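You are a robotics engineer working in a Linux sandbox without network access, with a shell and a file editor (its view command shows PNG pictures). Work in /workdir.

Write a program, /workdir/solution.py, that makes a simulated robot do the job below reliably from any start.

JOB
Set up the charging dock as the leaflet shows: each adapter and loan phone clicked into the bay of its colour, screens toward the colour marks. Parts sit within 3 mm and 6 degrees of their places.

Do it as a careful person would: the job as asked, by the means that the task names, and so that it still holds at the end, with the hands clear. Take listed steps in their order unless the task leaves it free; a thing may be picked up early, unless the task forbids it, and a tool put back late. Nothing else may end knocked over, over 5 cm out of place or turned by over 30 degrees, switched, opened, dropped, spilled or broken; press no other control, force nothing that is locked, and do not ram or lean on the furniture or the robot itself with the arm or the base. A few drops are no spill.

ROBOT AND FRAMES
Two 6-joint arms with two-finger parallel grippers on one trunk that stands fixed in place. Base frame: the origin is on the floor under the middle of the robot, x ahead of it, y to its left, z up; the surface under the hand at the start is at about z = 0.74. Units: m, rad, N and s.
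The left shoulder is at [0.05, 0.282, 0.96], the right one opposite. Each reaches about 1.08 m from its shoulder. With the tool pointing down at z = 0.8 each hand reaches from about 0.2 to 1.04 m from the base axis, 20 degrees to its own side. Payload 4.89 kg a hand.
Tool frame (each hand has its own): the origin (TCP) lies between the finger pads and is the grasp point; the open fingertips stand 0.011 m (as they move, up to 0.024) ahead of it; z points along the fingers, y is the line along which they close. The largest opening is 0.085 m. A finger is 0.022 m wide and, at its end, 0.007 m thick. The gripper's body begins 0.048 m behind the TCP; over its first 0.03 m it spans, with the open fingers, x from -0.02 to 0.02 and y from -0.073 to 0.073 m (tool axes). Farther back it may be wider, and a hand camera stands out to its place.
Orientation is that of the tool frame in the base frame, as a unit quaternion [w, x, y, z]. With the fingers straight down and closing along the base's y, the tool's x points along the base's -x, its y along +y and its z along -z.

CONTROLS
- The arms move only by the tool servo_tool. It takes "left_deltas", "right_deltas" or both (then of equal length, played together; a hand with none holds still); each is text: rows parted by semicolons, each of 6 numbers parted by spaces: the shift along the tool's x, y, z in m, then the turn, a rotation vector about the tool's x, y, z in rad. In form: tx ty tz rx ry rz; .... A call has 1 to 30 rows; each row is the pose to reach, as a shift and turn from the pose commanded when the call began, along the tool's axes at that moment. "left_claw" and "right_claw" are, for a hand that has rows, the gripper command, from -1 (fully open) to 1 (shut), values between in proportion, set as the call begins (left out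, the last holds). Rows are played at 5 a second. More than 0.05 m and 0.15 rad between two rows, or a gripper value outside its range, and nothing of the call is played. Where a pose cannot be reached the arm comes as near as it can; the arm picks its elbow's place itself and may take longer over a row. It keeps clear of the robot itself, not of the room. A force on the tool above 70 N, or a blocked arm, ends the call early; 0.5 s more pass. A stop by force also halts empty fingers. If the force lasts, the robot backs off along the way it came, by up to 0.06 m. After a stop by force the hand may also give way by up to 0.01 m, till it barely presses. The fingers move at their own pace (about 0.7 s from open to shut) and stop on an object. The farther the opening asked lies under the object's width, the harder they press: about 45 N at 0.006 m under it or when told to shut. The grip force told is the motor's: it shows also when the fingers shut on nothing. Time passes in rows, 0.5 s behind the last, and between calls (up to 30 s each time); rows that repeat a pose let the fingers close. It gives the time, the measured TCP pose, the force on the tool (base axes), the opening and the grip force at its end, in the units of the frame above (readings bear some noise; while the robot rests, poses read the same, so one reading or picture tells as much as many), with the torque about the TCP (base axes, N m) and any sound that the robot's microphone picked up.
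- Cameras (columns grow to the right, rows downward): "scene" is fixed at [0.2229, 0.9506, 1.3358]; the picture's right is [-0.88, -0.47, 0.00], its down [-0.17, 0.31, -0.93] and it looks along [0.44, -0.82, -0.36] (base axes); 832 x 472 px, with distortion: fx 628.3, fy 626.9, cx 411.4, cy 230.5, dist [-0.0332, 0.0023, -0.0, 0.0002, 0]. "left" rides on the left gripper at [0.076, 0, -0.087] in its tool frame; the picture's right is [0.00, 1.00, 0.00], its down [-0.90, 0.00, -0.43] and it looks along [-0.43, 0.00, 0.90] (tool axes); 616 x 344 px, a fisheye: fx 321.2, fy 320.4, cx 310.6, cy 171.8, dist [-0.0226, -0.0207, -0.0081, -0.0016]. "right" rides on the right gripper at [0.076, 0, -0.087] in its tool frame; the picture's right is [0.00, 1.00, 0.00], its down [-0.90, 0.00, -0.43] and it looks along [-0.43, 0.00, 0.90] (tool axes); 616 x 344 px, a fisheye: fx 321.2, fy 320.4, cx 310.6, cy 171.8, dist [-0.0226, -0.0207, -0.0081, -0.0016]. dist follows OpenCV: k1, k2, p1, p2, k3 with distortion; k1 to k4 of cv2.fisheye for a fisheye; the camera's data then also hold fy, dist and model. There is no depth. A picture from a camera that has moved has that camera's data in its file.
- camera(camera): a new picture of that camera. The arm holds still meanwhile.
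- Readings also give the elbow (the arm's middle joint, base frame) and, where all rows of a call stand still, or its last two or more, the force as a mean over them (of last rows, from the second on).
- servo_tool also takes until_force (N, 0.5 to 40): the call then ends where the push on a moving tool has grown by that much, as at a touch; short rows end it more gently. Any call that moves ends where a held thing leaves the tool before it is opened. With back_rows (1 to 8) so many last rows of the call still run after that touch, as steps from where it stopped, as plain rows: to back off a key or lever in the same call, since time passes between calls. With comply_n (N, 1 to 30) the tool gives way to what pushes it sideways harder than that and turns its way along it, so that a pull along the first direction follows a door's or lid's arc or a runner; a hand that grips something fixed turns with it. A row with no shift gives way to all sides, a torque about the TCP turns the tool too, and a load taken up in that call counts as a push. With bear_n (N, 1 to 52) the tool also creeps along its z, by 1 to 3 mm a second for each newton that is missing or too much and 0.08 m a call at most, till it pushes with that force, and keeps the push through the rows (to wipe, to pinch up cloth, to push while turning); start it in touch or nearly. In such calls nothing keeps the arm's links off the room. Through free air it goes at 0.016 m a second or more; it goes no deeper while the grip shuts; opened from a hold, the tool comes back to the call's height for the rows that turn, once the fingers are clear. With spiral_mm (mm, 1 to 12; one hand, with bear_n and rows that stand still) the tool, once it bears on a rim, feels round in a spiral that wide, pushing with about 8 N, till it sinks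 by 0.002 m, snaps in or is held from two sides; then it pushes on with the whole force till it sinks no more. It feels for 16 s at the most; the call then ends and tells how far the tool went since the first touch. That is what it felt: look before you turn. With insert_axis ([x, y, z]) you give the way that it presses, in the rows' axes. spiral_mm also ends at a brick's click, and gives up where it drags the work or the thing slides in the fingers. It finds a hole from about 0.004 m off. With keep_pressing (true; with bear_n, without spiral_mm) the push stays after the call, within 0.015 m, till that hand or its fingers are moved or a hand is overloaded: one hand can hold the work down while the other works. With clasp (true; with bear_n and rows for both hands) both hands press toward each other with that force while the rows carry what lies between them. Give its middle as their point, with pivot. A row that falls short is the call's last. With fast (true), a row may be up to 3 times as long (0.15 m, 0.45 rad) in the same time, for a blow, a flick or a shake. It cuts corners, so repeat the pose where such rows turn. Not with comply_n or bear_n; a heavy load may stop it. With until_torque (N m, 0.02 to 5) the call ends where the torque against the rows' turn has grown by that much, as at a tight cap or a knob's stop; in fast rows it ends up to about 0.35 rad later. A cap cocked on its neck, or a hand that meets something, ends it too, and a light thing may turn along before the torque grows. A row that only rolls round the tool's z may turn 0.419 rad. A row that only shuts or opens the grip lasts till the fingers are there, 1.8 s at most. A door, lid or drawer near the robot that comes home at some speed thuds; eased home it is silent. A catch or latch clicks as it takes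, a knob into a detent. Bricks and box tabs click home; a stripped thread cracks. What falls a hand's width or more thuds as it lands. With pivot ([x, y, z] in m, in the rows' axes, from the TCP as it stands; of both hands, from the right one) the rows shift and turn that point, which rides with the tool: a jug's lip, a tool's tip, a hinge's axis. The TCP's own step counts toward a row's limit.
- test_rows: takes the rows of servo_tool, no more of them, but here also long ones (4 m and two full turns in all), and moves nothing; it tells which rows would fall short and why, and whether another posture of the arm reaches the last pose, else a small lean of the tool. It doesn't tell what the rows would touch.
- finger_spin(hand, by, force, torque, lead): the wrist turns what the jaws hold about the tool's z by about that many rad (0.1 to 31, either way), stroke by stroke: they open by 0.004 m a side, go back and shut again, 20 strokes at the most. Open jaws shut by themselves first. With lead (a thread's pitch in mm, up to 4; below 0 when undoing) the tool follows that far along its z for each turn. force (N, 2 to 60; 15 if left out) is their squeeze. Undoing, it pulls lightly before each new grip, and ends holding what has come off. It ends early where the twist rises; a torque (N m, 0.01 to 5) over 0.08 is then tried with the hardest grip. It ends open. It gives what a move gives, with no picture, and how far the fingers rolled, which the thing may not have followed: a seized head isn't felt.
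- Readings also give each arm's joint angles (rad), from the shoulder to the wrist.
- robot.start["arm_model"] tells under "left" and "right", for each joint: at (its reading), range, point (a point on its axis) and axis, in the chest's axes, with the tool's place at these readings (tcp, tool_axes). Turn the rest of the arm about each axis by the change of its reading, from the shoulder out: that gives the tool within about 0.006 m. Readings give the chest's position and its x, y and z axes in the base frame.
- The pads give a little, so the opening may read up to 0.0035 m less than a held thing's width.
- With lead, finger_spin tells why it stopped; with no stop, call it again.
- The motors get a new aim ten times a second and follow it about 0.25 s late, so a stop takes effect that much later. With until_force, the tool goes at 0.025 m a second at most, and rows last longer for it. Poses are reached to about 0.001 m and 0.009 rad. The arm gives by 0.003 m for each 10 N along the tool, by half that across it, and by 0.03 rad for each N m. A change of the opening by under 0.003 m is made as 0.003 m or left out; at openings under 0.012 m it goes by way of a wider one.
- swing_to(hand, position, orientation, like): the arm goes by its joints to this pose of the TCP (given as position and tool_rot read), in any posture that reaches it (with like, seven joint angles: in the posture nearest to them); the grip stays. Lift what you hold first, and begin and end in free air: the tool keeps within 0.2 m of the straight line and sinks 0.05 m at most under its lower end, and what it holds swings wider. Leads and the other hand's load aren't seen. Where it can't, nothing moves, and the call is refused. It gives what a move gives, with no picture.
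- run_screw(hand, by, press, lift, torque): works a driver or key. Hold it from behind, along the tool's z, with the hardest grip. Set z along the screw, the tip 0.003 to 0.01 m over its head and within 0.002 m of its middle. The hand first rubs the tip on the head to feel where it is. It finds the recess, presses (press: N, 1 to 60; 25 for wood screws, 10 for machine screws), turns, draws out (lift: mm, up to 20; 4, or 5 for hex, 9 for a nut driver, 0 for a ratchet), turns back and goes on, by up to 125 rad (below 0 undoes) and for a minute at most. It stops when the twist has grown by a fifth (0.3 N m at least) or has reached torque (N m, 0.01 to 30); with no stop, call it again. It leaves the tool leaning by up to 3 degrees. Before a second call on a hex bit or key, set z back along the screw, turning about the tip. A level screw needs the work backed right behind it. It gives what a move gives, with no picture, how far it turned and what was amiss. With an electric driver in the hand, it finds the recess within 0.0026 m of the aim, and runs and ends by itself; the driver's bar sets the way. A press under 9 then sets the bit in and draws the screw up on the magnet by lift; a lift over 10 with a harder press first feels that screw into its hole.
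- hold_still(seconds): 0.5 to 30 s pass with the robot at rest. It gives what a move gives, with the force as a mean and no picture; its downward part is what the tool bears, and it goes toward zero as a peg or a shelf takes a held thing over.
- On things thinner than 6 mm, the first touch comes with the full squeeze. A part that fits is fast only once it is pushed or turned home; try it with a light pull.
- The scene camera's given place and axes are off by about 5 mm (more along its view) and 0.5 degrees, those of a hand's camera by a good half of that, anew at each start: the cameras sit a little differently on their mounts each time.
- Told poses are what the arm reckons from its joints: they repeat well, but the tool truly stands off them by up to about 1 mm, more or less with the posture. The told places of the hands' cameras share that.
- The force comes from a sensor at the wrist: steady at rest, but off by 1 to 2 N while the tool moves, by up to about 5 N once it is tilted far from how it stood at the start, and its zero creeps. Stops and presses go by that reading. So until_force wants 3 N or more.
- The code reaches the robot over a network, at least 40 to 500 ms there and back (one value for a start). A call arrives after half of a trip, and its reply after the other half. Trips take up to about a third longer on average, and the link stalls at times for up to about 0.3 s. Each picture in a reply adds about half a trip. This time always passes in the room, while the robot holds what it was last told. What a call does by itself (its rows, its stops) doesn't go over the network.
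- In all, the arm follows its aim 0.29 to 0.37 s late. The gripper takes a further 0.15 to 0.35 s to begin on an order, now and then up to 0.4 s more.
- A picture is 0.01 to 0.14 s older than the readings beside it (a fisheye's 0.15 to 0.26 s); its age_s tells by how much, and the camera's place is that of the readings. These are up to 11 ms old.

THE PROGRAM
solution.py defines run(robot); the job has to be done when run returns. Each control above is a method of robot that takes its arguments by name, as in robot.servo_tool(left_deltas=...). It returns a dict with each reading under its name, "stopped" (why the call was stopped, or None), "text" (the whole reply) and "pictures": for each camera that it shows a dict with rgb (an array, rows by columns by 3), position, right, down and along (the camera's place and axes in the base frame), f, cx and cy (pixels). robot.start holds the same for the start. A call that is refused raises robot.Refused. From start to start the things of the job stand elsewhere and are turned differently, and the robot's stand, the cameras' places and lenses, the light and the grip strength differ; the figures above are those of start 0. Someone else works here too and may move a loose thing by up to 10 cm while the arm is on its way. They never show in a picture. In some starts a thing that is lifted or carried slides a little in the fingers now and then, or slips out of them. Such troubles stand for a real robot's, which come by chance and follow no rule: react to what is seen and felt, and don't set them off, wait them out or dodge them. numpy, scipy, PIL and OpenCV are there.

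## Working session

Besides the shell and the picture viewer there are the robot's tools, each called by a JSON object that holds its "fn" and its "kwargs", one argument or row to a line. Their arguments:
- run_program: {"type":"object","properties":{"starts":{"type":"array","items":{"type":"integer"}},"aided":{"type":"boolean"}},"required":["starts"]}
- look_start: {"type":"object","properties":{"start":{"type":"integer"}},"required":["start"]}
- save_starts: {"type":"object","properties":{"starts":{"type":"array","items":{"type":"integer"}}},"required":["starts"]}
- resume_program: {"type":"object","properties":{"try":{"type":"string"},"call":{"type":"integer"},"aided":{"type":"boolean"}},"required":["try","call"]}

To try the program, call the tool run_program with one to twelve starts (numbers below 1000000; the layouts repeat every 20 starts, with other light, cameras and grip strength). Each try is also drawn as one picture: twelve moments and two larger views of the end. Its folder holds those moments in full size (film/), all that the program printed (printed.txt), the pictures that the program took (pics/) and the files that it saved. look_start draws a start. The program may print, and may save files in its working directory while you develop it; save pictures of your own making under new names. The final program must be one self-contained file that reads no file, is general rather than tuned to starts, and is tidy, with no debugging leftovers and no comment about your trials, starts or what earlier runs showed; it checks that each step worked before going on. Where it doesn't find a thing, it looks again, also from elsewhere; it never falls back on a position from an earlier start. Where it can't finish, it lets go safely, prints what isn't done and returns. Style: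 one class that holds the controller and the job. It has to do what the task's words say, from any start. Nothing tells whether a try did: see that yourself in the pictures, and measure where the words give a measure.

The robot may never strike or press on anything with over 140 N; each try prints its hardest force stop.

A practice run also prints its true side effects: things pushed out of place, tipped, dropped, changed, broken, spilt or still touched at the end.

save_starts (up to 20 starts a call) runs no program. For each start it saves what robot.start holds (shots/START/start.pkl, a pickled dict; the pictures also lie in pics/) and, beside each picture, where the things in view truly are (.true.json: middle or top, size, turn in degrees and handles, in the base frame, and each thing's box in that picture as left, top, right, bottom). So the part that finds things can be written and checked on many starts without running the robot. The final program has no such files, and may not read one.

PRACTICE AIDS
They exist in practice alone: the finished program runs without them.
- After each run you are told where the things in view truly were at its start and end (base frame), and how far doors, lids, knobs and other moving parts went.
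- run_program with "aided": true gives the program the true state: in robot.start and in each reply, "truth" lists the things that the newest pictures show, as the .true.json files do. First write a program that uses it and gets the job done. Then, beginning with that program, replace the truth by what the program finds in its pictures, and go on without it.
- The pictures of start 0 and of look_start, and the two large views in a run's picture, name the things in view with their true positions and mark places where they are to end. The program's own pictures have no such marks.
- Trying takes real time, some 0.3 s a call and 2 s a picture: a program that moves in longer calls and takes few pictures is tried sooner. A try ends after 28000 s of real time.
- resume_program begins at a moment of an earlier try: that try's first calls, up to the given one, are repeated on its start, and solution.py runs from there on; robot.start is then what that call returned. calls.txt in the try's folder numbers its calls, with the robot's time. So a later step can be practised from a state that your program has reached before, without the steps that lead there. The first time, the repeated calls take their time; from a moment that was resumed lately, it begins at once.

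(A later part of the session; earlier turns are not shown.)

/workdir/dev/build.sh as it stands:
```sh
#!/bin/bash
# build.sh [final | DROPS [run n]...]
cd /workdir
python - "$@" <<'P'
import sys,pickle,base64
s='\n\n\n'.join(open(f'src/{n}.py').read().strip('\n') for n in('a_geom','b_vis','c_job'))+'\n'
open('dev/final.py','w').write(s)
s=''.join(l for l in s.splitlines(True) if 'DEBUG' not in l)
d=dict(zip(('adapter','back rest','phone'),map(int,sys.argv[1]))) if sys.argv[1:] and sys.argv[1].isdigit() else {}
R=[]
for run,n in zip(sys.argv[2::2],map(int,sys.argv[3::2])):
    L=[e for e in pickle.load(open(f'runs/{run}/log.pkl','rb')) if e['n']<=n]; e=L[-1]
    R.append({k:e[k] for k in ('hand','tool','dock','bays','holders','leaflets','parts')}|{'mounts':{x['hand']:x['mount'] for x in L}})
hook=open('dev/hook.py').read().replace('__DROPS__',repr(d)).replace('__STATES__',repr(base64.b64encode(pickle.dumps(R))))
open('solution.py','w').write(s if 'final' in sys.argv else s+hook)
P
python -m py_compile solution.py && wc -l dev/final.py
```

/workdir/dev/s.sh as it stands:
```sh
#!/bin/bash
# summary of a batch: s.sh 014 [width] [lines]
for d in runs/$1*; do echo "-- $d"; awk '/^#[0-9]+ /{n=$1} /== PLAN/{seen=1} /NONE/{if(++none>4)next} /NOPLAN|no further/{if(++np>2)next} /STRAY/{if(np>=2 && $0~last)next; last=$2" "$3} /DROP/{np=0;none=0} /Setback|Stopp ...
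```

{"fn": "run_program", "kwargs": {
  "starts": [38,39,40,46,52,57],
  "aided": false
}}

```text
start 38: the program ran to its end; ended at 785 s after 453 calls; force stops 0; side effects: none; picture: runs/027_start38/film.png
truly, at the start (base frame, m): back rest middle [0.672, -0.273, 0.79], turned -84.0 degrees; back rest middle [0.719, -0.268, 0.79], turned -84.0 degrees; back rest middle [0.767, -0.263, 0.79], turned -84.0 degrees; back rest middle [0.815, -0.258, 0.79], turned -84.0 degrees; charging adapter middle [0.7, -0.176, 0.752], turned 174.0 degrees; loan phone middle [0.755, 0.368, 0.814], turned -97.0 degrees; charging adapter middle [0.733, 0.071, 0.752], turned 168.0 degrees; loan phone middle [0.85, 0.357, 0.814], turned -97.0 degrees; charging adapter middle [0.746, -0.084, 0.752], turned -27.0 degrees; loan phone middle [0.707, 0.374, 0.814], turned -97.0 degrees; charging adapter middle [0.725, 0.224, 0.752], turned 36.0 degrees; loan phone middle [0.802, 0.363, 0.814], turned -97.0 degrees; phone holder middle [0.779, 0.366, 0.757], turned -97.0 degrees; rubber buffer middle [0.56, 0.546, 0.745], turned -90.0 degrees; back rest holder middle [0.746, -0.265, 0.757], turned -84.0 degrees; red plug middle [0.606, -0.424, 0.746], turned 0.0 degrees
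truly, at the end (base frame, m): back rest middle [0.825, 0.182, 0.792], turned -90.0 degrees; back rest middle [0.824, 0.094, 0.792], turned -90.0 degrees; back rest middle [0.825, 0.006, 0.792], turned -90.0 degrees; back rest middle [0.825, -0.082, 0.792], turned -90.0 degrees; charging adapter middle [0.815, 0.182, 0.766], turned -90.0 degrees; loan phone middle [0.815, 0.182, 0.834], turned -90.0 degrees; charging adapter middle [0.815, 0.094, 0.766], turned -91.0 degrees; loan phone middle [0.815, 0.094, 0.834], turned -90.0 degrees; charging adapter middle [0.815, 0.006, 0.766], turned -90.0 degrees; loan phone middle [0.815, 0.006, 0.834], turned -90.0 degrees; charging adapter middle [0.815, -0.082, 0.766], turned -90.0 degrees; loan phone middle [0.815, -0.082, 0.834], turned -90.0 degrees; black plug middle [0.461, -0.436, 0.746], turned 0.0 degrees; thumb nut middle [0.49, 0.546, 0.747], turned -90.0 degrees; red plug middle [0.606, -0.424, 0.746], turned 0.0 degrees; white plug middle [0.516, -0.568, 0.744], turned 0.0 degrees
Setback: the back rest slipped out of the fingers.
The dock is set up.

start 39: the program ran to its end; ended at 663 s after 386 calls; force stops 0; side effects: none; picture: runs/027_start39/film.png
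truly, at the start (base frame, m): back rest middle [0.556, -0.329, 0.79], turned -90.0 degrees; back rest middle [0.604, -0.329, 0.79], turned -90.0 degrees; back rest middle [0.652, -0.329, 0.79], turned -90.0 degrees; back rest middle [0.7, -0.329, 0.79], turned -90.0 degrees; charging adapter middle [0.554, -0.08, 0.752], turned -110.0 degrees; loan phone middle [0.712, 0.31, 0.814], turned -74.0 degrees; charging adapter middle [0.569, 0.169, 0.752], turned -170.0 degrees; loan phone middle [0.804, 0.336, 0.814], turned -74.0 degrees; charging adapter middle [0.597, -0.179, 0.752], turned 7.0 degrees; loan phone middle [0.666, 0.297, 0.814], turned -74.0 degrees; charging adapter middle [0.594, 0.059, 0.752], turned -143.0 degrees; loan phone middle [0.758, 0.323, 0.814], turned -74.0 degrees; back rest holder middle [0.632, -0.329, 0.757], turned -90.0 degrees; power supply middle [0.565, -0.505, 0.795], turned -90.0 degrees; phone holder middle [0.735, 0.317, 0.757], turned -74.0 degrees; leaflet middle [0.839, 0.002, 0.873], turned -91.0 degrees
truly, at the end (base frame, m): back rest middle [0.675, 0.132, 0.792], turned -90.0 degrees; back rest middle [0.674, 0.044, 0.792], turned -90.0 degrees; back rest middle [0.674, -0.044, 0.792], turned -90.0 degrees; back rest middle [0.674, -0.132, 0.792], turned -90.0 degrees; charging adapter middle [0.665, 0.132, 0.766], turned 90.0 degrees; loan phone middle [0.665, 0.132, 0.834], turned -90.0 degrees; charging adapter middle [0.665, 0.044, 0.766], turned -90.0 degrees; loan phone middle [0.665, 0.044, 0.834], turned -90.0 degrees; charging adapter middle [0.665, -0.044, 0.766], turned 90.0 degrees; loan phone middle [0.665, -0.044, 0.834], turned -90.0 degrees; charging adapter middle [0.665, -0.132, 0.766],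 turned 91.0 degrees; loan phone middle [0.665, -0.132, 0.834], turned -90.0 degrees; power supply middle [0.565, -0.505, 0.795], turned -90.0 degrees; red plug middle [0.456, -0.474, 0.746], turned 0.0 degrees; black plug middle [0.311, -0.486, 0.746], turned 0.0 degrees; back rest holder middle [0.631, -0.329, 0.757], turned -90.0 degrees
The dock is set up.

start 40: the program ran to its end; ended at 757 s after 436 calls; force stops 0; side effects: none; picture: runs/027_start40/film.png
truly, at the start (base frame, m): back rest middle [0.724, -0.241, 0.79], turned -117.0 degrees; back rest middle [0.767, -0.263, 0.79], turned -117.0 degrees; back rest middle [0.81, -0.285, 0.79], turned -117.0 degrees; back rest middle [0.853, -0.307, 0.79], turned -117.0 degrees; charging adapter middle [0.747, -0.007, 0.752], turned 159.0 degrees; loan phone middle [0.815, 0.24, 0.814], turned -82.0 degrees; charging adapter middle [0.776, 0.143, 0.752], turned -119.0 degrees; loan phone middle [0.91, 0.254, 0.814], turned -82.0 degrees; charging adapter middle [0.744, -0.109, 0.752], turned -102.0 degrees; loan phone middle [0.767, 0.233, 0.814], turned -82.0 degrees; charging adapter middle [0.811, -0.072, 0.752], turned 57.0 degrees; loan phone middle [0.862, 0.247, 0.814], turned -82.0 degrees; thumb nut middle [0.54, 0.62, 0.747], turned -90.0 degrees; thumb nut middle [0.54, 0.562, 0.747], turned -90.0 degrees; thumb nut middle [0.54, 0.504, 0.747], turned -90.0 degrees; thumb nut middle [0.54, 0.446, 0.747], turned -90.0 degrees
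truly, at the end (base frame, m): back rest middle [0.875, 0.082, 0.792], turned -90.0 degrees; back rest middle [0.875, -0.006, 0.792], turned -90.0 degrees; back rest middle [0.874, -0.094, 0.792], turned -90.0 degrees; back rest middle [0.875, -0.182, 0.792], turned -90.0 degrees; charging adapter middle [0.865, 0.082, 0.766], turned -90.0 degrees; loan phone middle [0.866, 0.082, 0.834], turned -90.0 degrees; charging adapter middle [0.865, -0.006, 0.766], turned -90.0 degrees; loan phone middle [0.865, -0.006, 0.834], turned -90.0 degrees; charging adapter middle [0.865, -0.094, 0.766], turned 90.0 degrees; loan phone middle [0.865, -0.094, 0.834], turned -90.0 degrees; charging adapter middle [0.865, -0.182, 0.766], turned -90.0 degrees; loan phone middle [0.865, -0.182, 0.834], turned -91.0 degrees; thumb nut middle [0.54, 0.446, 0.747], turned -90.0 degrees; thumb nut middle [0.54, 0.504, 0.747], turned -90.0 degrees; black plug middle [0.511, -0.536, 0.746], turned 0.0 degrees; rubber buffer middle [0.61, 0.446, 0.745], turned -90.0 degrees
The dock is set up.

start 46: the program ran to its end; ended at 890 s after 520 calls; force stops 0; side effects: none; picture: runs/027_start46/film.png
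truly, at the start (base frame, m): back rest middle [0.79, -0.193, 0.79], turned -92.0 degrees; back rest middle [0.838, -0.195, 0.79], turned -92.0 degrees; back rest middle [0.886, -0.196, 0.79], turned -92.0 degrees; back rest middle [0.934, -0.198, 0.79], turned -92.0 degrees; charging adapter middle [0.807, 0.099, 0.752], turned -165.0 degrees; loan phone middle [0.762, 0.39, 0.814], turned -80.0 degrees; charging adapter middle [0.793, 0.157, 0.752], turned -167.0 degrees; loan phone middle [0.857, 0.406, 0.814], turned -80.0 degrees; charging adapter middle [0.815, -0.009, 0.752], turned 102.0 degrees; loan phone middle [0.715, 0.382, 0.814], turned -80.0 degrees; charging adapter middle [0.859, -0.123, 0.752], turned -104.0 degrees; loan phone middle [0.81, 0.398, 0.814], turned -80.0 degrees; power supply middle [0.765, -0.405, 0.795], turned -90.0 degrees; red plug middle [0.656, -0.374, 0.746], turned 0.0 degrees; back rest holder middle [0.865, -0.196, 0.757], turned -92.0 degrees; black plug middle [0.511, -0.386, 0.746], turned 0.0 degrees
truly, at the end (base frame, m): back rest middle [0.875, 0.232, 0.792], turned -90.0 degrees; back rest middle [0.875, 0.144, 0.792], turned -90.0 degrees; back rest middle [0.875, 0.056, 0.792], turned -90.0 degrees; back rest middle [0.874, -0.032, 0.792], turned -90.0 degrees; charging adapter middle [0.865, 0.232, 0.766], turned -89.0 degrees; loan phone middle [0.865, 0.232, 0.834], turned -90.0 degrees; charging adapter middle [0.865, 0.144, 0.766], turned -90.0 degrees; loan phone middle [0.865, 0.144, 0.834], turned -90.0 degrees; charging adapter middle [0.865, 0.056, 0.766], turned -89.0 degrees; loan phone middle [0.865, 0.056, 0.834], turned -89.0 degrees; charging adapter middle [0.865, -0.032, 0.766], turned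 90.0 degrees; loan phone middle [0.865, -0.032, 0.834], turned -90.0 degrees; black plug middle [0.511, -0.386, 0.746], turned 0.0 degrees; white plug middle [0.566, -0.518, 0.744], turned 0.0 degrees; yellow plug middle [0.611, -0.484, 0.746], turned 0.0 degrees; red plug middle [0.656, -0.374, 0.746], turned 0.0 degrees
Setback: the green adapter is not free to be gripped.
Setback: the green adapter is not free to be gripped.
Setback: the green adapter is not free to be gripped.
The dock is set up.

start 52: the program ran to its end; ended at 804 s after 387 calls; force stops 0; side effects: none; picture: runs/027_start52/film.png
truly, at the start (base frame, m): back rest middle [0.675, -0.253, 0.79], turned -102.0 degrees; back rest middle [0.722, -0.263, 0.79], turned -102.0 degrees; back rest middle [0.769, -0.273, 0.79], turned -102.0 degrees; back rest middle [0.816, -0.283, 0.79], turned -102.0 degrees; charging adapter middle [0.721, 0.0, 0.752], turned -11.0 degrees; loan phone middle [0.71, 0.269, 0.814], turned -72.0 degrees; charging adapter middle [0.648, -0.048, 0.752], turned 159.0 degrees; loan phone middle [0.801, 0.298, 0.814], turned -72.0 degrees; charging adapter middle [0.706, -0.048, 0.752], turned -71.0 degrees; loan phone middle [0.664, 0.254, 0.814], turned -72.0 degrees; charging adapter middle [0.759, -0.11, 0.752], turned -180.0 degrees; loan phone middle [0.755, 0.284, 0.814], turned -72.0 degrees; red plug middle [0.606, -0.474, 0.746], turned 0.0 degrees; black plug middle [0.461, -0.486, 0.746], turned 0.0 degrees; power supply middle [0.715, -0.505, 0.795], turned -90.0 degrees; phone holder middle [0.732, 0.276, 0.757], turned -72.0 degrees
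truly, at the end (base frame, m): back rest middle [0.825, 0.132, 0.792], turned -90.0 degrees; back rest middle [0.824, 0.044, 0.792], turned -90.0 degrees; back rest middle [0.824, -0.044, 0.792], turned -90.0 degrees; back rest middle [0.824, -0.132, 0.792], turned -90.0 degrees; charging adapter middle [0.815, 0.132, 0.766], turned 90.0 degrees; loan phone middle [0.815, 0.132, 0.834], turned -89.0 degrees; charging adapter middle [0.815, 0.044, 0.766], turned -90.0 degrees; loan phone middle [0.815, 0.044, 0.834], turned -90.0 degrees; charging adapter middle [0.815, -0.044, 0.766], turned 91.0 degrees; loan phone middle [0.815, -0.044, 0.834], turned -90.0 degrees; charging adapter middle [0.815, -0.132, 0.766], turned -90.0 degrees; loan phone middle [0.815, -0.132, 0.834], turned -90.0 degrees; black plug middle [0.461, -0.486, 0.746], turned 0.0 degrees; thumb nut middle [0.49, 0.496, 0.747], turned -90.0 degrees; thumb nut middle [0.49, 0.554, 0.747], turned -90.0 degrees; rubber buffer middle [0.56, 0.496, 0.745], turned -90.0 degrees
The dock is set up.

start 57: the program ran to its end; ended at 852 s after 505 calls; force stops 0; side effects: none; picture: runs/027_start57/film.png
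truly, at the start (base frame, m): back rest middle [0.691, -0.318, 0.79], turned -90.0 degrees; back rest middle [0.739, -0.319, 0.79], turned -90.0 degrees; back rest middle [0.787, -0.319, 0.79], turned -90.0 degrees; back rest middle [0.835, -0.319, 0.79], turned -90.0 degrees; charging adapter middle [0.732, -0.426, 0.752], turned -115.0 degrees; loan phone middle [0.701, 0.267, 0.814], turned -108.0 degrees; charging adapter middle [0.822, -0.246, 0.752], turned 20.0 degrees; loan phone middle [0.792, 0.236, 0.814], turned -108.0 degrees; charging adapter middle [0.868, -0.088, 0.752], turned 78.0 degrees; loan phone middle [0.656, 0.282, 0.814], turned -108.0 degrees; charging adapter middle [0.725, -0.209, 0.752], turned 18.0 degrees; loan phone middle [0.747, 0.251, 0.814], turned -108.0 degrees; power supply middle [0.715, -0.555, 0.795], turned -90.0 degrees; red plug middle [0.606, -0.524, 0.746], turned 0.0 degrees; current meter middle [0.715, -0.688, 0.788], turned -90.0 degrees; yellow plug middle [0.561, -0.634, 0.746], turned 0.0 degrees
truly, at the end (base frame, m): back rest middle [0.825, 0.082, 0.792], turned -90.0 degrees; back rest middle [0.824, -0.094, 0.792], turned -90.0 degrees; back rest middle [0.824, -0.182, 0.792], turned -90.0 degrees; charging adapter middle [0.815, 0.082, 0.766], turned -90.0 degrees; loan phone middle [0.815, 0.082, 0.834], turned -90.0 degrees; charging adapter middle [0.815, -0.006, 0.766], turned -90.0 degrees; loan phone middle [0.815, -0.006, 0.834], turned -90.0 degrees; charging adapter middle [0.815, -0.094, 0.766], turned -90.0 degrees; loan phone middle [0.815, -0.094, 0.834], turned -90.0 degrees; charging adapter middle [0.815, -0.182, 0.766], turned 89.0 degrees; loan phone middle [0.815, -0.182, 0.834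], turned -91.0 degrees; thumb nut middle [0.49, 0.446, 0.747], turned -90.0 degrees; thumb nut middle [0.49, 0.504, 0.747], turned -90.0 degrees; rubber buffer middle [0.56, 0.446, 0.745], turned -90.0 degrees; black plug middle [0.461, -0.536, 0.746], turned 0.0 degrees; rubber buffer middle [0.56, 0.504, 0.745], turned -90.0 degrees
Setback: the red adapter did not click home.
Setback: the yellow adapter had to be laid down anew.
The dock is set up.
```

View /workdir/runs/027_start57/film.png

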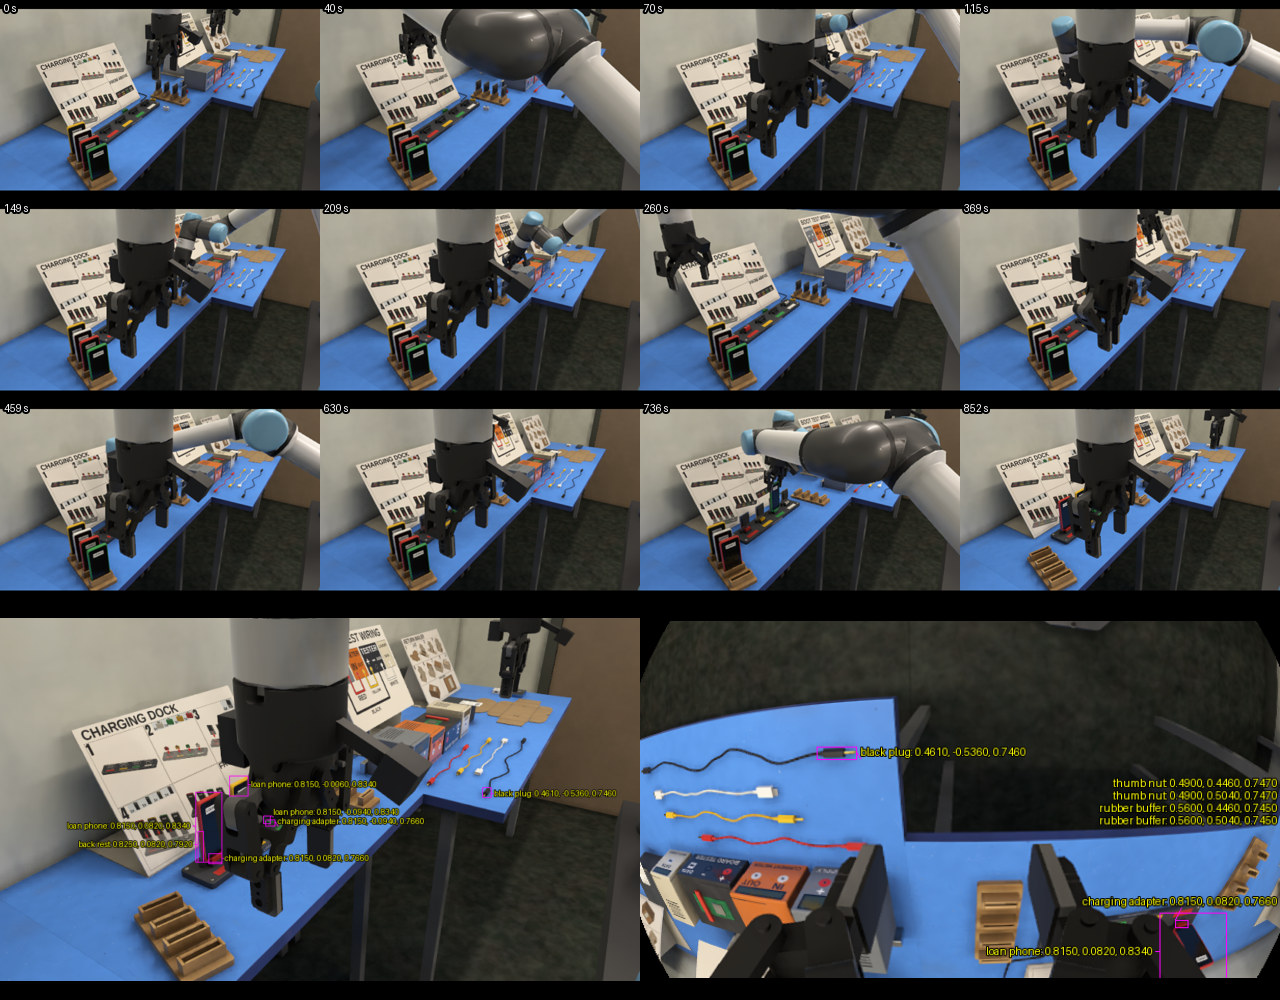

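```bash
cd /workdir && ls runs/027_start57/pics | grep png | wc -l && ls runs/027_start57/pics | grep png | tail -70 | tr '\n' ' '; echo; ls runs/027_start57/film; ls runs/027_start46/pics | grep png | head -120 | tr '\n' ' '; cat dev/hook.py
```

```text
156
302_right.png 306_right.png 310_right.png 316_right.png 319_right.png 323_right.png 327_right.png 329_right.png 331_right.png 337_right.png 345_right.png 348_right.png 351_right.png 355_right.png 357_right.png 360_right.png 363_right.png 369_right.png 371_right.png 374_right.png 377_right.png 381_right.png 384_right.png 387_right.png 389_right.png 393_right.png 395_right.png 399_right.png 401_right.png 407_right.png 410_right.png 413_right.png 416_right.png 420_right.png 423_right.png 426_right.png 428_right.png 435_right.png 437_right.png 440_right.png 443_right.png 447_right.png 450_right.png 453_right.png 455_right.png 462_right.png 464_right.png 468_left.png 471_left.png 475_left.png 478_left.png 480_left.png 488_left.png 491_left.png 494_left.png 497_left.png 500_left.png 502_left.png 509_left.png 513_left.png 516_left.png 520_left.png 524_left.png 526_left.png 533_left.png 537_left.png 540_left.png 544_left.png 548_left.png 550_left.png 
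00_0s.png
01_40s.png
02_70s.png
03_115s.png
04_149s.png
05_209s.png
06_260s.png
07_369s.png
08_459s.png
09_630s.png
10_736s.png
11_852s.png
000_left.png 000_right.png 000_scene.png 003_right.png 006_right.png 008_right.png 010_right.png 013_right.png 015_right.png 018_right.png 020_right.png 023_right.png 027_left.png 029_left.png 032_left.png 034_left.png 036_left.png 039_left.png 041_left.png 044_left.png 047_left.png 049_left.png 052_left.png 055_left.png 057_left.png 060_left.png 063_left.png 065_left.png 068_left.png 072_right.png 076_right.png 081_right.png 088_left.png 091_left.png 096_left.png 098_left.png 100_left.png 107_left.png 115_left.png 119_left.png 122_left.png 127_left.png 129_left.png 136_left.png 139_left.png 143_left.png 147_left.png 149_left.png 151_left.png 158_left.png 166_left.png 169_left.png 177_left.png 179_left.png 181_left.png 183_left.png 187_right.png 189_right.png 191_right.png 193_right.png 196_right.png 198_right.png 200_right.png 205_left.png 213_left.png 215_left.png 217_left.png 219_left.png 222_right.png 224_right.png 227_right.png 229_right.png 231_right.png 233_right.png 235_right.png 239_right.png 242_right.png 246_right.png 250_right.png 256_right.png 259_right.png 263_right.png 267_right.png 269_right.png 271_right.png 277_right.png 285_right.png 288_right.png 296_right.png 298_right.png 300_right.png 302_right.png 305_left.png 307_left.png 309_left.png 311_left.png 314_left.png 316_left.png 318_left.png 323_right.png 326_right.png 330_right.png 333_right.png 340_right.png 344_left.png 347_left.png 350_left.png 352_left.png 354_left.png 361_left.png 368_left.png 371_left.png 374_left.png 378_left.png 381_left.png 384_left.png 386_left.png 393_left.png 395_left.png 399_right.png 

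# ================= development hooks (never part of the final file)
import pickle, time, traceback, zlib
np.set_printoptions(precision=2, suppress=True, linewidth=200)
LOG = []
DROPS = __DROPS__
def _v(T): return to_vector(T) * np.repeat([1000, 1 / DEG], 3)
def _centre(kind, frame): return apply(frame, [[-.0025 * (kind == 'back rest'), 0, {'a': .012, 'b': .038, 'p': .062}[kind[0]]]])[0]
def _tag(skip): return [f.name for f in traceback.extract_stack() if f.name not in ('g', '_tag', '<lambda>', '<genexpr>', 'look_at', 'look_round', '_follow') + skip]
def _near(truth, kind, point):
    c = [x for x in truth or [] if x['name'].endswith(kind)]
    return min(c, key=lambda x: norm(x['centre'] - point), default=None)
def _err(truth, part):
    c = _centre(part.kind, part.frame); t = _near(truth, part.kind, c)
    return f"TRUE {((t['centre'] - c) * 1000).round(1)} {t['tilt']}/{np.arccos(np.clip(part.frame[2, 2], -1, 1)) / DEG:.0f}" if t else ''
class _Rob:
    def __init__(s, r): s.r = r; s.start = r.start; s.Refused = r.Refused; s.n = 0; s.job = None; s.truth = None
    def camera(s, camera):
        rep = s.r.camera(camera=camera); s.n += 1; j = s.job; s.truth = rep.get('truth')
        p = dict(rep['pictures'][camera]); p.pop('rgb')
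        tag = _tag(('camera', 'look'))[-2:]
        LOG.append(dict(n=s.n, tag=tag, hand=camera, pic=p, tool=j.tool, gap=j.state[camera + '_finger_gap'], mount=j.mounts.get(camera, np.eye(4)), dock=j.dock, bays=j.bays,
                        holders=list(j.holders), leaflets=list(j.leaflets), parts=[dict(vars(q)) for q in j.parts],
                        held=[i for i, q in enumerate(j.parts) if q is j.held], grasp=j.grasp, truth=rep.get('truth'), tint=np.median(np.vstack([j.whites[camera], white_samples(rep['pictures'][camera])]), 0)))
        print(f'#{s.n} pic {camera} {tag}')
        return rep
    def servo_tool(s, **k):
        rep = s.r.servo_tool(**k); s.n += 1; j = s.job; h = j.hand; err = ''
        extra = [l[:150] for l in rep['text'].split('\n') if not l.startswith(('left_', 'right_', 'chest', 'clock', 'left joints', 'right joints', 'stopped in'))]
        if j.held:
            j.state.update(rep); err = _err(rep.get('truth'), new_part(j.held.kind, None, j.tool @ inv(j.grasp)))
        print(f"#{s.n} {_tag(('servo', 'follow', 'move', 'servo_tool'))[-1]} {h[0]}", {a: b for a, b in k.items() if 'deltas' not in a and 'axis' not in a} or '', rep[h + '_position'], rep[h + '_force'], rep[h + '_finger_gap'], (rep['stopped'] or '')[:75], extra or '', err)
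        return rep
_fit = fit_edges
def fit_edges(views, frame, *a, **k):
    r = _fit(views, frame, *a, **k); _fit.last = (getattr(_fit, 'last', [0, 0])[1], r[1]); return r
_stray = find_stray
def find_stray(views, part, spot, *a):
    r = _stray(views, part, spot, *a)
    if r is not None: match(views, part, r, a[0], GRIPPED)
    r = r; LOG[-1]['stray'] = (len(views), part.kind, part.colour, spot, r)
    t = _near([x for e in LOG[-len(views):] for x in e['truth'] or []], part.kind, spot)
    print('   STRAY', name_of(part), 'views', len(views), 'spot', (apply(inv(LOG[-1]['dock']), [spot])[0] * 1000).round(), 'q %.2f' % _fit.last[1],
          t and (t['centre'], t['yaw'], t['tilt']), 'NONE' if r is None else f"x {r[:3, 0]} z {r[:3, 2]} " + _err([t] if t else [], new_part(part.kind, None, r)))
    return r
def _pre(name, pre, post):
    f = getattr(DockJob, name)
    def g(self, *a, **k):
        c = pre(self, *a, **k)
        r = f(self, *a, **k); post(self, c, r, *a, **k); return r
    setattr(DockJob, name, g)
_pre('see_part', lambda s, p, *a, **k: p.frame, lambda s, c, r, p, *a, **k: print('   see_part', name_of(p), _v(inv(c) @ p.frame).round(1), 'q %.2f' % _fit.last[1], _err(s.robot.truth, p)))
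_pre('lose', lambda s, p, why: print('   LOSE', name_of(p), why, 'q %.2f' % _fit.last[1], _err(s.robot.truth, p)), None)
_pre('see_held', lambda s, *a, **k: s.held.frame, lambda s, c, r, *a, **k: print('   see_held', name_of(s.held), _v(inv(c) @ s.held.frame).round(1), np.array(_fit.last)))
_pre('check_pad', lambda s, v: print('   pad_shade %.2f' % pad_shade([v], s.held.frame, s.obstacles(s.held))), lambda *a: 0)
_pre('see_dock', lambda s, *a: 0, lambda s, c, r, *a: print('   see_dock', _v(inv(s.dock) @ r).round(1), '%.2f' % _fit.last[1]))
_pre('calibrate', lambda s, v: 0, lambda s, c, r, v: print('   mount', _v(s.mounts[s.hand]), _v(s.dock)))
_pre('has_changed', lambda s: 0, lambda s, c, r: r and print('CHANGED'))
_pre('take_stock', lambda s, v: 0, lambda s, c, r, v: print('   stock', len(s.holders), len(s.leaflets), 'missing', [name_of(p) for p in s.missing()]))
def _planned(s, c, r, p):
    if not r: return print('== NOPLAN', name_of(p), '%.1fs' % (time.process_time() - c))
    h, goal = r
    print('== PLAN', name_of(p), h.hand, 'w %.0f gap %.0f bite %.1f cost %.2f tilts %.0f %.0f' % (h.width / MM, h.gap / MM, h.bite, h.cost, tilt_of(p.frame @ h.grasp) / DEG, tilt_of(goal @ h.grasp) / DEG),
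          '' if s.bay_of(new_part(p.kind, p.colour, goal)) else f'VIA {_v(inv(s.dock) @ goal).round()}', '%.1fs' % (time.process_time() - c))
_pre('plan_rescue', lambda s, *a: time.process_time(), _planned)
_pre('plan', lambda s, *a: time.process_time(), _planned)
_travel = DockJob.travel
def travel(self, *goals):
    p = self.held
    if p and self.robot.drops.get(p.kind) and not hasattr(p, 'tried') and abs(self.origin[2, 2]) > .99 and self.grasp[2, 2] < -.7 and not self.in_dock(self.origin):
        p.tried = True
        if self.robot.drops[p.kind].pop(0):
            legs = next(filter(None, map(self.route, goals))); path = np.vstack(legs); k = int(self.robot.rng.uniform(.15, .9) * len(path))
            if k: self.follow(list(path[:k]))
            print('DROP', name_of(p), (inv(self.dock) @ p.frame)[:3, 3] * 1000)
            self.held = None
            self.follow(list(path[k:k + 4]), claw=max(-1, 1 - 2 * (self.gap + .02) / WIDEST))
            self.servo(np.zeros((3, 6)))
            self.lose(p, 'slipped out of the fingers')
    _travel(self, *goals)
DockJob.travel = travel
def run(robot):
    t0 = time.time(); r = _Rob(robot); j = DockJob(r); r.job = j
    r.rng = np.random.default_rng(zlib.crc32(b''.join(np.asarray(p['rgb']).tobytes() for p in robot.start.get('pictures', {}).values())))
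    r.drops = {k: list(r.rng.permutation(4) < n) for k, n in DROPS.items()}
    if robot.start['clock'] > 1:
        import base64
        e = min(pickle.loads(base64.b64decode(__STATES__)), key=lambda e: norm(e['tool'][:3, 3] - j.state[e['hand'] + '_position']))
        e.pop('tool'); e['parts'] = [SimpleNamespace(**p) for p in e['parts']]; vars(j).update(e); r.drops = {}
    try:
        j.run()
    except Exception:
        print(traceback.format_exc())
    pickle.dump(LOG, open('log.pkl', 'wb'))
    print(' ' * 2500 + '\n' + 'END', j.state['clock'], 'wall %.0f cpu %.0f' % (time.time() - t0, time.process_time()), {k: j.empty_bays(k) for k in KINDS if j.empty_bays(k)})
```

```bash
cd /workdir && cat > dev/m.py <<'E'
import sys,glob,cv2,numpy as np
run=sys.argv[1]; ims=[]
for n in sys.argv[3:]:
    f=glob.glob(f'runs/{run}/pics/{int(n):03d}_*.png')[0]; im=cv2.imread(f); im=cv2.resize(im,(616,344))
    cv2.putText(im,n,(8,22),0,0.7,(0,255,255),2); ims.append(im)
while len(ims)%2: ims.append(ims[0]*0)
cv2.imwrite(sys.argv[2],np.vstack([np.hstack(ims[i:i+2]) for i in range(0,len(ims),2)]))
E
python dev/m.py 027_start57 dev/a.png 464 488 533 544; python dev/m.py 027_start46 dev/b.png 166 169 205 239 242 246
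```

```text
(no output)
```

View /workdir/dev/a.png

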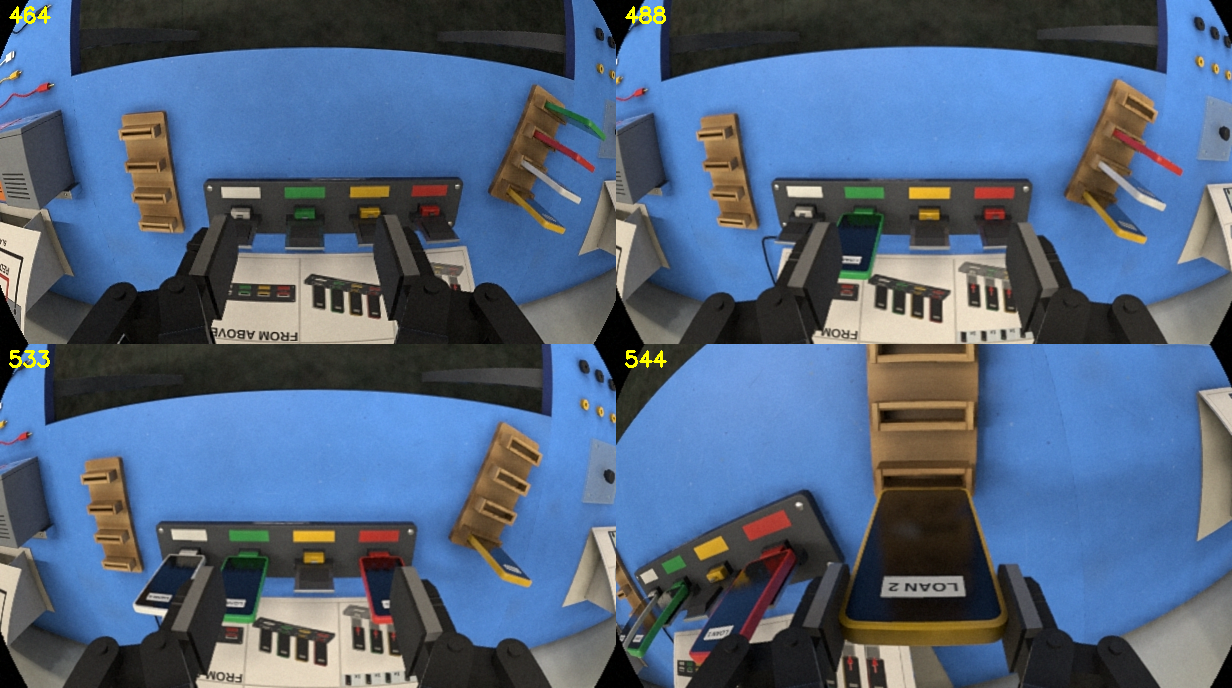

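View /workdir/dev/b.png

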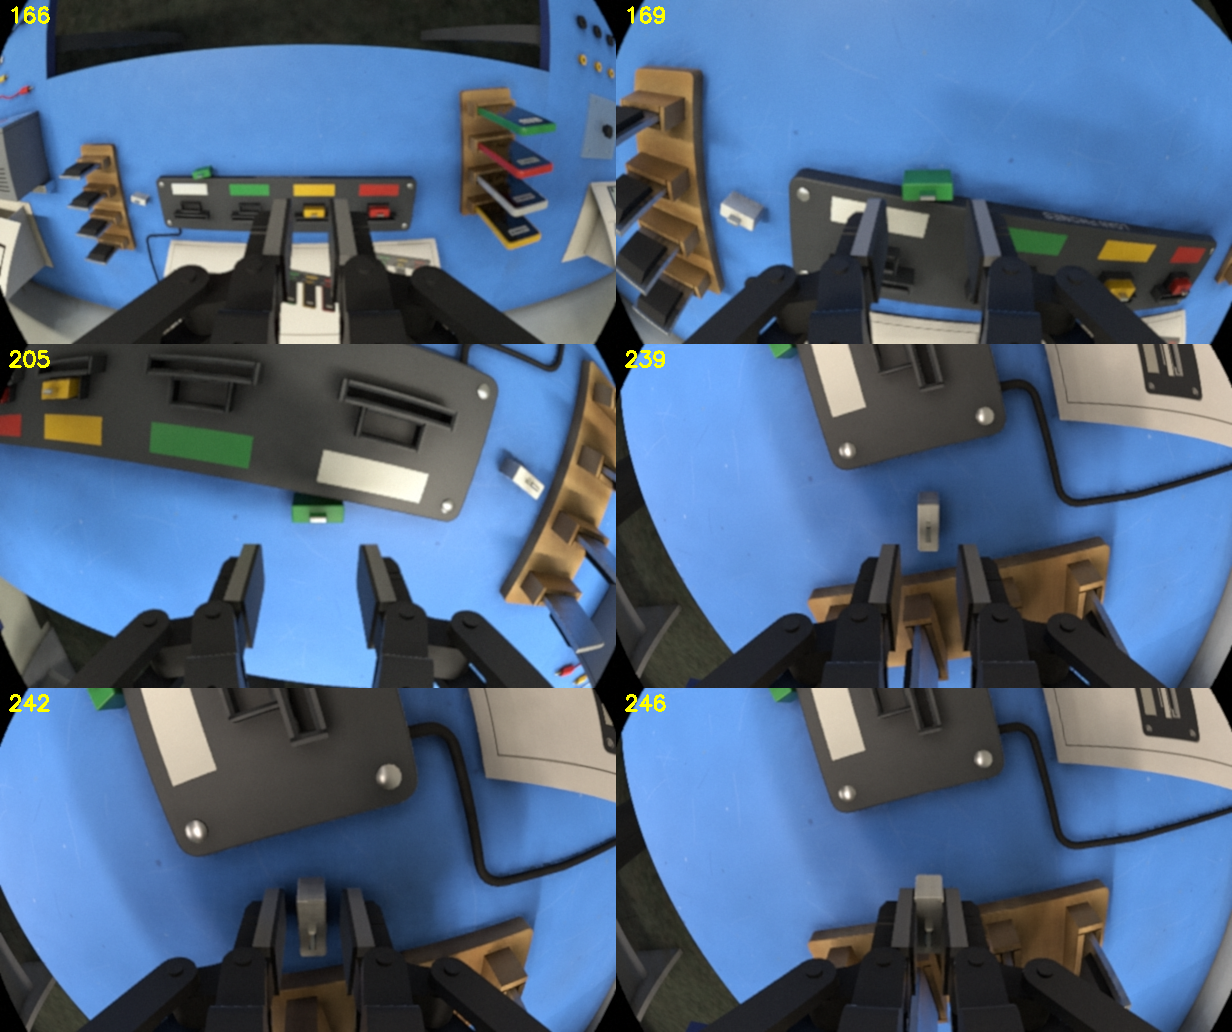

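```bash
cd /workdir && cp solution.py dev/solution_20of20.py && mkdir -p dev/src_20of20 && cp src/*.py dev/src_20of20/ && dev/build.sh && cat dev/p.sh dev/ss.sh
```

```text
1564 dev/final.py
#!/bin/bash
# compact log: p.sh run from to
awk -v a=$2 -v b=$3 '/^#[0-9]+ /{n=substr($1,2)+0} n>=a && n<=b' runs/$1/printed.txt | grep -v "^#.* pic \|^   held\|^ *$\|open_to" | sed 's/stopped in row \([0-9]*\) ([a-z]* hand): the force on the tool changed by as much as *w*/STOP\1/; s/until_force/uf/' | cut -c1-200
#!/bin/bash
dev/s.sh $1 ${2:-150} ${3:-200} | grep -v "CHANGED" | sed 's/ spot \[[^]]*\]//; s/ w [0-9]* gap [0-9]*//; s/ cost [0-9.]*//; s/ x \[.*z \[[^]]*\]//; s/ [0-9.]*s$//; s/back rest/rest/; s/adapter/ad/'
```

{"fn": "run_program", "kwargs": {
  "starts": [46,57,27],
  "aided": true
}}

```text
start 46: the program ran to its end; ended at 727 s after 435 calls; force stops 0; side effects: none; picture: runs/028_start46/film.png
truly, at the start (base frame, m): back rest middle [0.79, -0.193, 0.79], turned -92.0 degrees; back rest middle [0.838, -0.195, 0.79], turned -92.0 degrees; back rest middle [0.886, -0.196, 0.79], turned -92.0 degrees; back rest middle [0.934, -0.198, 0.79], turned -92.0 degrees; charging adapter middle [0.807, 0.099, 0.752], turned -165.0 degrees; loan phone middle [0.762, 0.39, 0.814], turned -80.0 degrees; charging adapter middle [0.793, 0.157, 0.752], turned -167.0 degrees; loan phone middle [0.857, 0.406, 0.814], turned -80.0 degrees; charging adapter middle [0.815, -0.009, 0.752], turned 102.0 degrees; loan phone middle [0.715, 0.382, 0.814], turned -80.0 degrees; charging adapter middle [0.859, -0.123, 0.752], turned -104.0 degrees; loan phone middle [0.81, 0.398, 0.814], turned -80.0 degrees; power supply middle [0.765, -0.405,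 0.795], turned -90.0 degrees; red plug middle [0.656, -0.374, 0.746], turned 0.0 degrees; back rest holder middle [0.865, -0.196, 0.757], turned -92.0 degrees; black plug middle [0.511, -0.386, 0.746], turned 0.0 degrees
truly, at the end (base frame, m): back rest middle [0.874, 0.232, 0.792], turned -90.0 degrees; back rest middle [0.875, 0.144, 0.792], turned -89.0 degrees; back rest middle [0.874, 0.056, 0.792], turned -90.0 degrees; back rest middle [0.874, -0.032, 0.792], turned -90.0 degrees; charging adapter middle [0.865, 0.232, 0.766], turned -90.0 degrees; loan phone middle [0.865, 0.232, 0.834], turned -90.0 degrees; charging adapter middle [0.865, 0.144, 0.766], turned 90.0 degrees; loan phone middle [0.865, 0.144, 0.834], turned -90.0 degrees; charging adapter middle [0.865, 0.056, 0.766], turned -90.0 degrees; loan phone middle [0.865, 0.056, 0.834], turned -90.0 degrees; charging adapter middle [0.865, -0.032, 0.766], turned 90.0 degrees; loan phone middle [0.865, -0.032, 0.834], turned -90.0 degrees; black plug middle [0.511, -0.386, 0.746], turned 0.0 degrees; white plug middle [0.566, -0.518, 0.744], turned 0.0 degrees; yellow plug middle [0.611, -0.484, 0.746], turned 0.0 degrees; red plug middle [0.656, -0.374, 0.746], turned 0.0 degrees
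                                                                                                                                                                                                                                                                                                                                                                                                                                                                                                                                                                                                                                                                                                                                                                                                                                                                                                                                                                                                                                                                                                                                                                                                                                                                                                                                                                                                                                                                                                                                                                                                                                                                                                                                                                                                                                                                                                                                                                                                                                                                                                                                                                                                                                                                                                                                                                                                                                                                                                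                                                                      
END 726.7 wall 723 cpu 42 {}

start 57: the program ran to its end; ended at 951 s after 553 calls; force stops 0; side effects: none; picture: runs/028_start57/film.png
truly, at the start (base frame, m): back rest middle [0.691, -0.318, 0.79], turned -90.0 degrees; back rest middle [0.739, -0.319, 0.79], turned -90.0 degrees; back rest middle [0.787, -0.319, 0.79], turned -90.0 degrees; back rest middle [0.835, -0.319, 0.79], turned -90.0 degrees; charging adapter middle [0.732, -0.426, 0.752], turned -115.0 degrees; loan phone middle [0.701, 0.267, 0.814], turned -108.0 degrees; charging adapter middle [0.822, -0.246, 0.752], turned 20.0 degrees; loan phone middle [0.792, 0.236, 0.814], turned -108.0 degrees; charging adapter middle [0.868, -0.088, 0.752], turned 78.0 degrees; loan phone middle [0.656, 0.282, 0.814], turned -108.0 degrees; charging adapter middle [0.725, -0.209, 0.752], turned 18.0 degrees; loan phone middle [0.747, 0.251, 0.814], turned -108.0 degrees; power supply middle [0.715, -0.555, 0.795], turned -90.0 degrees; red plug middle [0.606, -0.524, 0.746], turned 0.0 degrees; current meter middle [0.715, -0.688, 0.788], turned -90.0 degrees; yellow plug middle [0.561, -0.634, 0.746], turned 0.0 degrees
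truly, at the end (base frame, m): back rest middle [0.825, 0.082, 0.792], turned -90.0 degrees; back rest middle [0.824, -0.094, 0.792], turned -90.0 degrees; back rest middle [0.824, -0.182, 0.792], turned -90.0 degrees; charging adapter middle [0.815, 0.082, 0.766], turned -90.0 degrees; loan phone middle [0.816, 0.082, 0.834], turned -90.0 degrees; charging adapter middle [0.815, -0.006, 0.766], turned 89.0 degrees; loan phone middle [0.815, -0.006, 0.834], turned -90.0 degrees; charging adapter middle [0.815, -0.094, 0.766], turned 90.0 degrees; loan phone middle [0.815, -0.094, 0.834], turned -90.0 degrees; charging adapter middle [0.815, -0.182, 0.766], turned 90.0 degrees; loan phone middle [0.815, -0.182, 0.834], turned -90.0 degrees; thumb nut middle [0.49, 0.446, 0.747], turned -90.0 degrees; thumb nut middle [0.49, 0.504, 0.747], turned -90.0 degrees; rubber buffer middle [0.56, 0.446, 0.745], turned -90.0 degrees; black plug middle [0.461, -0.536, 0.746], turned 0.0 degrees; rubber buffer middle [0.56, 0.504, 0.745], turned -90.0 degrees
                                                                                                                                                                                                                                                                                                                                                                                                                                                                                                                                                                                                                                                                                                                                                                                                                                                                                                                                                                                                                                                                                                                                                                                                                                                                                                                                                                                     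                                                                                                                                                                                                                                                                                                                                                                                                                                                                                                                                                                                                                                                                                                                                                                                                                                                                                                                                                                                                                                                                                                                                                                                 
END 950.7 wall 942 cpu 84 {}

start 27: the program ran to its end; ended at 890 s after 443 calls; force stops 0; side effects: none; picture: runs/028_start27/film.png
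truly, at the start (base frame, m): back rest middle [0.567, -0.252, 0.79], turned -83.0 degrees; back rest middle [0.615, -0.246, 0.79], turned -83.0 degrees; back rest middle [0.663, -0.241, 0.79], turned -83.0 degrees; back rest middle [0.71, -0.235, 0.79], turned -83.0 degrees; charging adapter middle [0.561, 0.009, 0.752], turned -144.0 degrees; loan phone middle [0.587, 0.37, 0.814], turned -118.0 degrees; charging adapter middle [0.719, 0.098, 0.752], turned 88.0 degrees; loan phone middle [0.672, 0.325, 0.814], turned -118.0 degrees; charging adapter middle [0.475, -0.116, 0.752], turned -20.0 degrees; loan phone middle [0.545, 0.393, 0.814], turned -118.0 degrees; charging adapter middle [0.52, 0.018, 0.752], turned -52.0 degrees; loan phone middle [0.63, 0.348, 0.814], turned -118.0 degrees; phone holder middle [0.609, 0.359, 0.757], turned -118.0 degrees; back rest holder middle [0.642, -0.243, 0.757], turned -83.0 degrees; power supply middle [0.565, -0.455, 0.795], turned -90.0 degrees; red plug middle [0.456, -0.424, 0.746], turned 0.0 degrees
truly, at the end (base frame, m): back rest middle [0.674, 0.182, 0.792], turned -90.0 degrees; back rest middle [0.675, 0.094, 0.792], turned -90.0 degrees; back rest middle [0.675, 0.006, 0.792], turned -90.0 degrees; back rest middle [0.675, -0.082, 0.792], turned -90.0 degrees; charging adapter middle [0.665, 0.182, 0.766], turned 90.0 degrees; loan phone middle [0.665, 0.182, 0.834], turned -90.0 degrees; charging adapter middle [0.665, 0.094, 0.766], turned -89.0 degrees; loan phone middle [0.665, 0.094, 0.834], turned -90.0 degrees; charging adapter middle [0.665, 0.006, 0.766], turned 90.0 degrees; loan phone middle [0.665, 0.006, 0.834], turned -90.0 degrees; charging adapter middle [0.665, -0.082, 0.766],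 turned -90.0 degrees; loan phone middle [0.665, -0.082, 0.834], turned -90.0 degrees; power supply middle [0.565, -0.455, 0.795], turned -90.0 degrees; red plug middle [0.456, -0.424, 0.746], turned 0.0 degrees; black plug middle [0.311, -0.436, 0.746], turned 0.0 degrees; yellow plug middle [0.411, -0.534, 0.746], turned 0.0 degrees
                                                                                                                                                                                                                                                                                                                                                                                                                                                                                                                                                                                                                                                                                                                                                                                                                                                                                                                                                                                                                                                                                                                                                                                                                                                                                                                                                                                                                                                                                                                                                                                                                                                                                                                                                                                                                                                                                                                                                                                                                                                                                                                                               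                                                                                                                                                                                                                                                                                                                                                                                                                       
END 889.9 wall 836 cpu 44 {}
```

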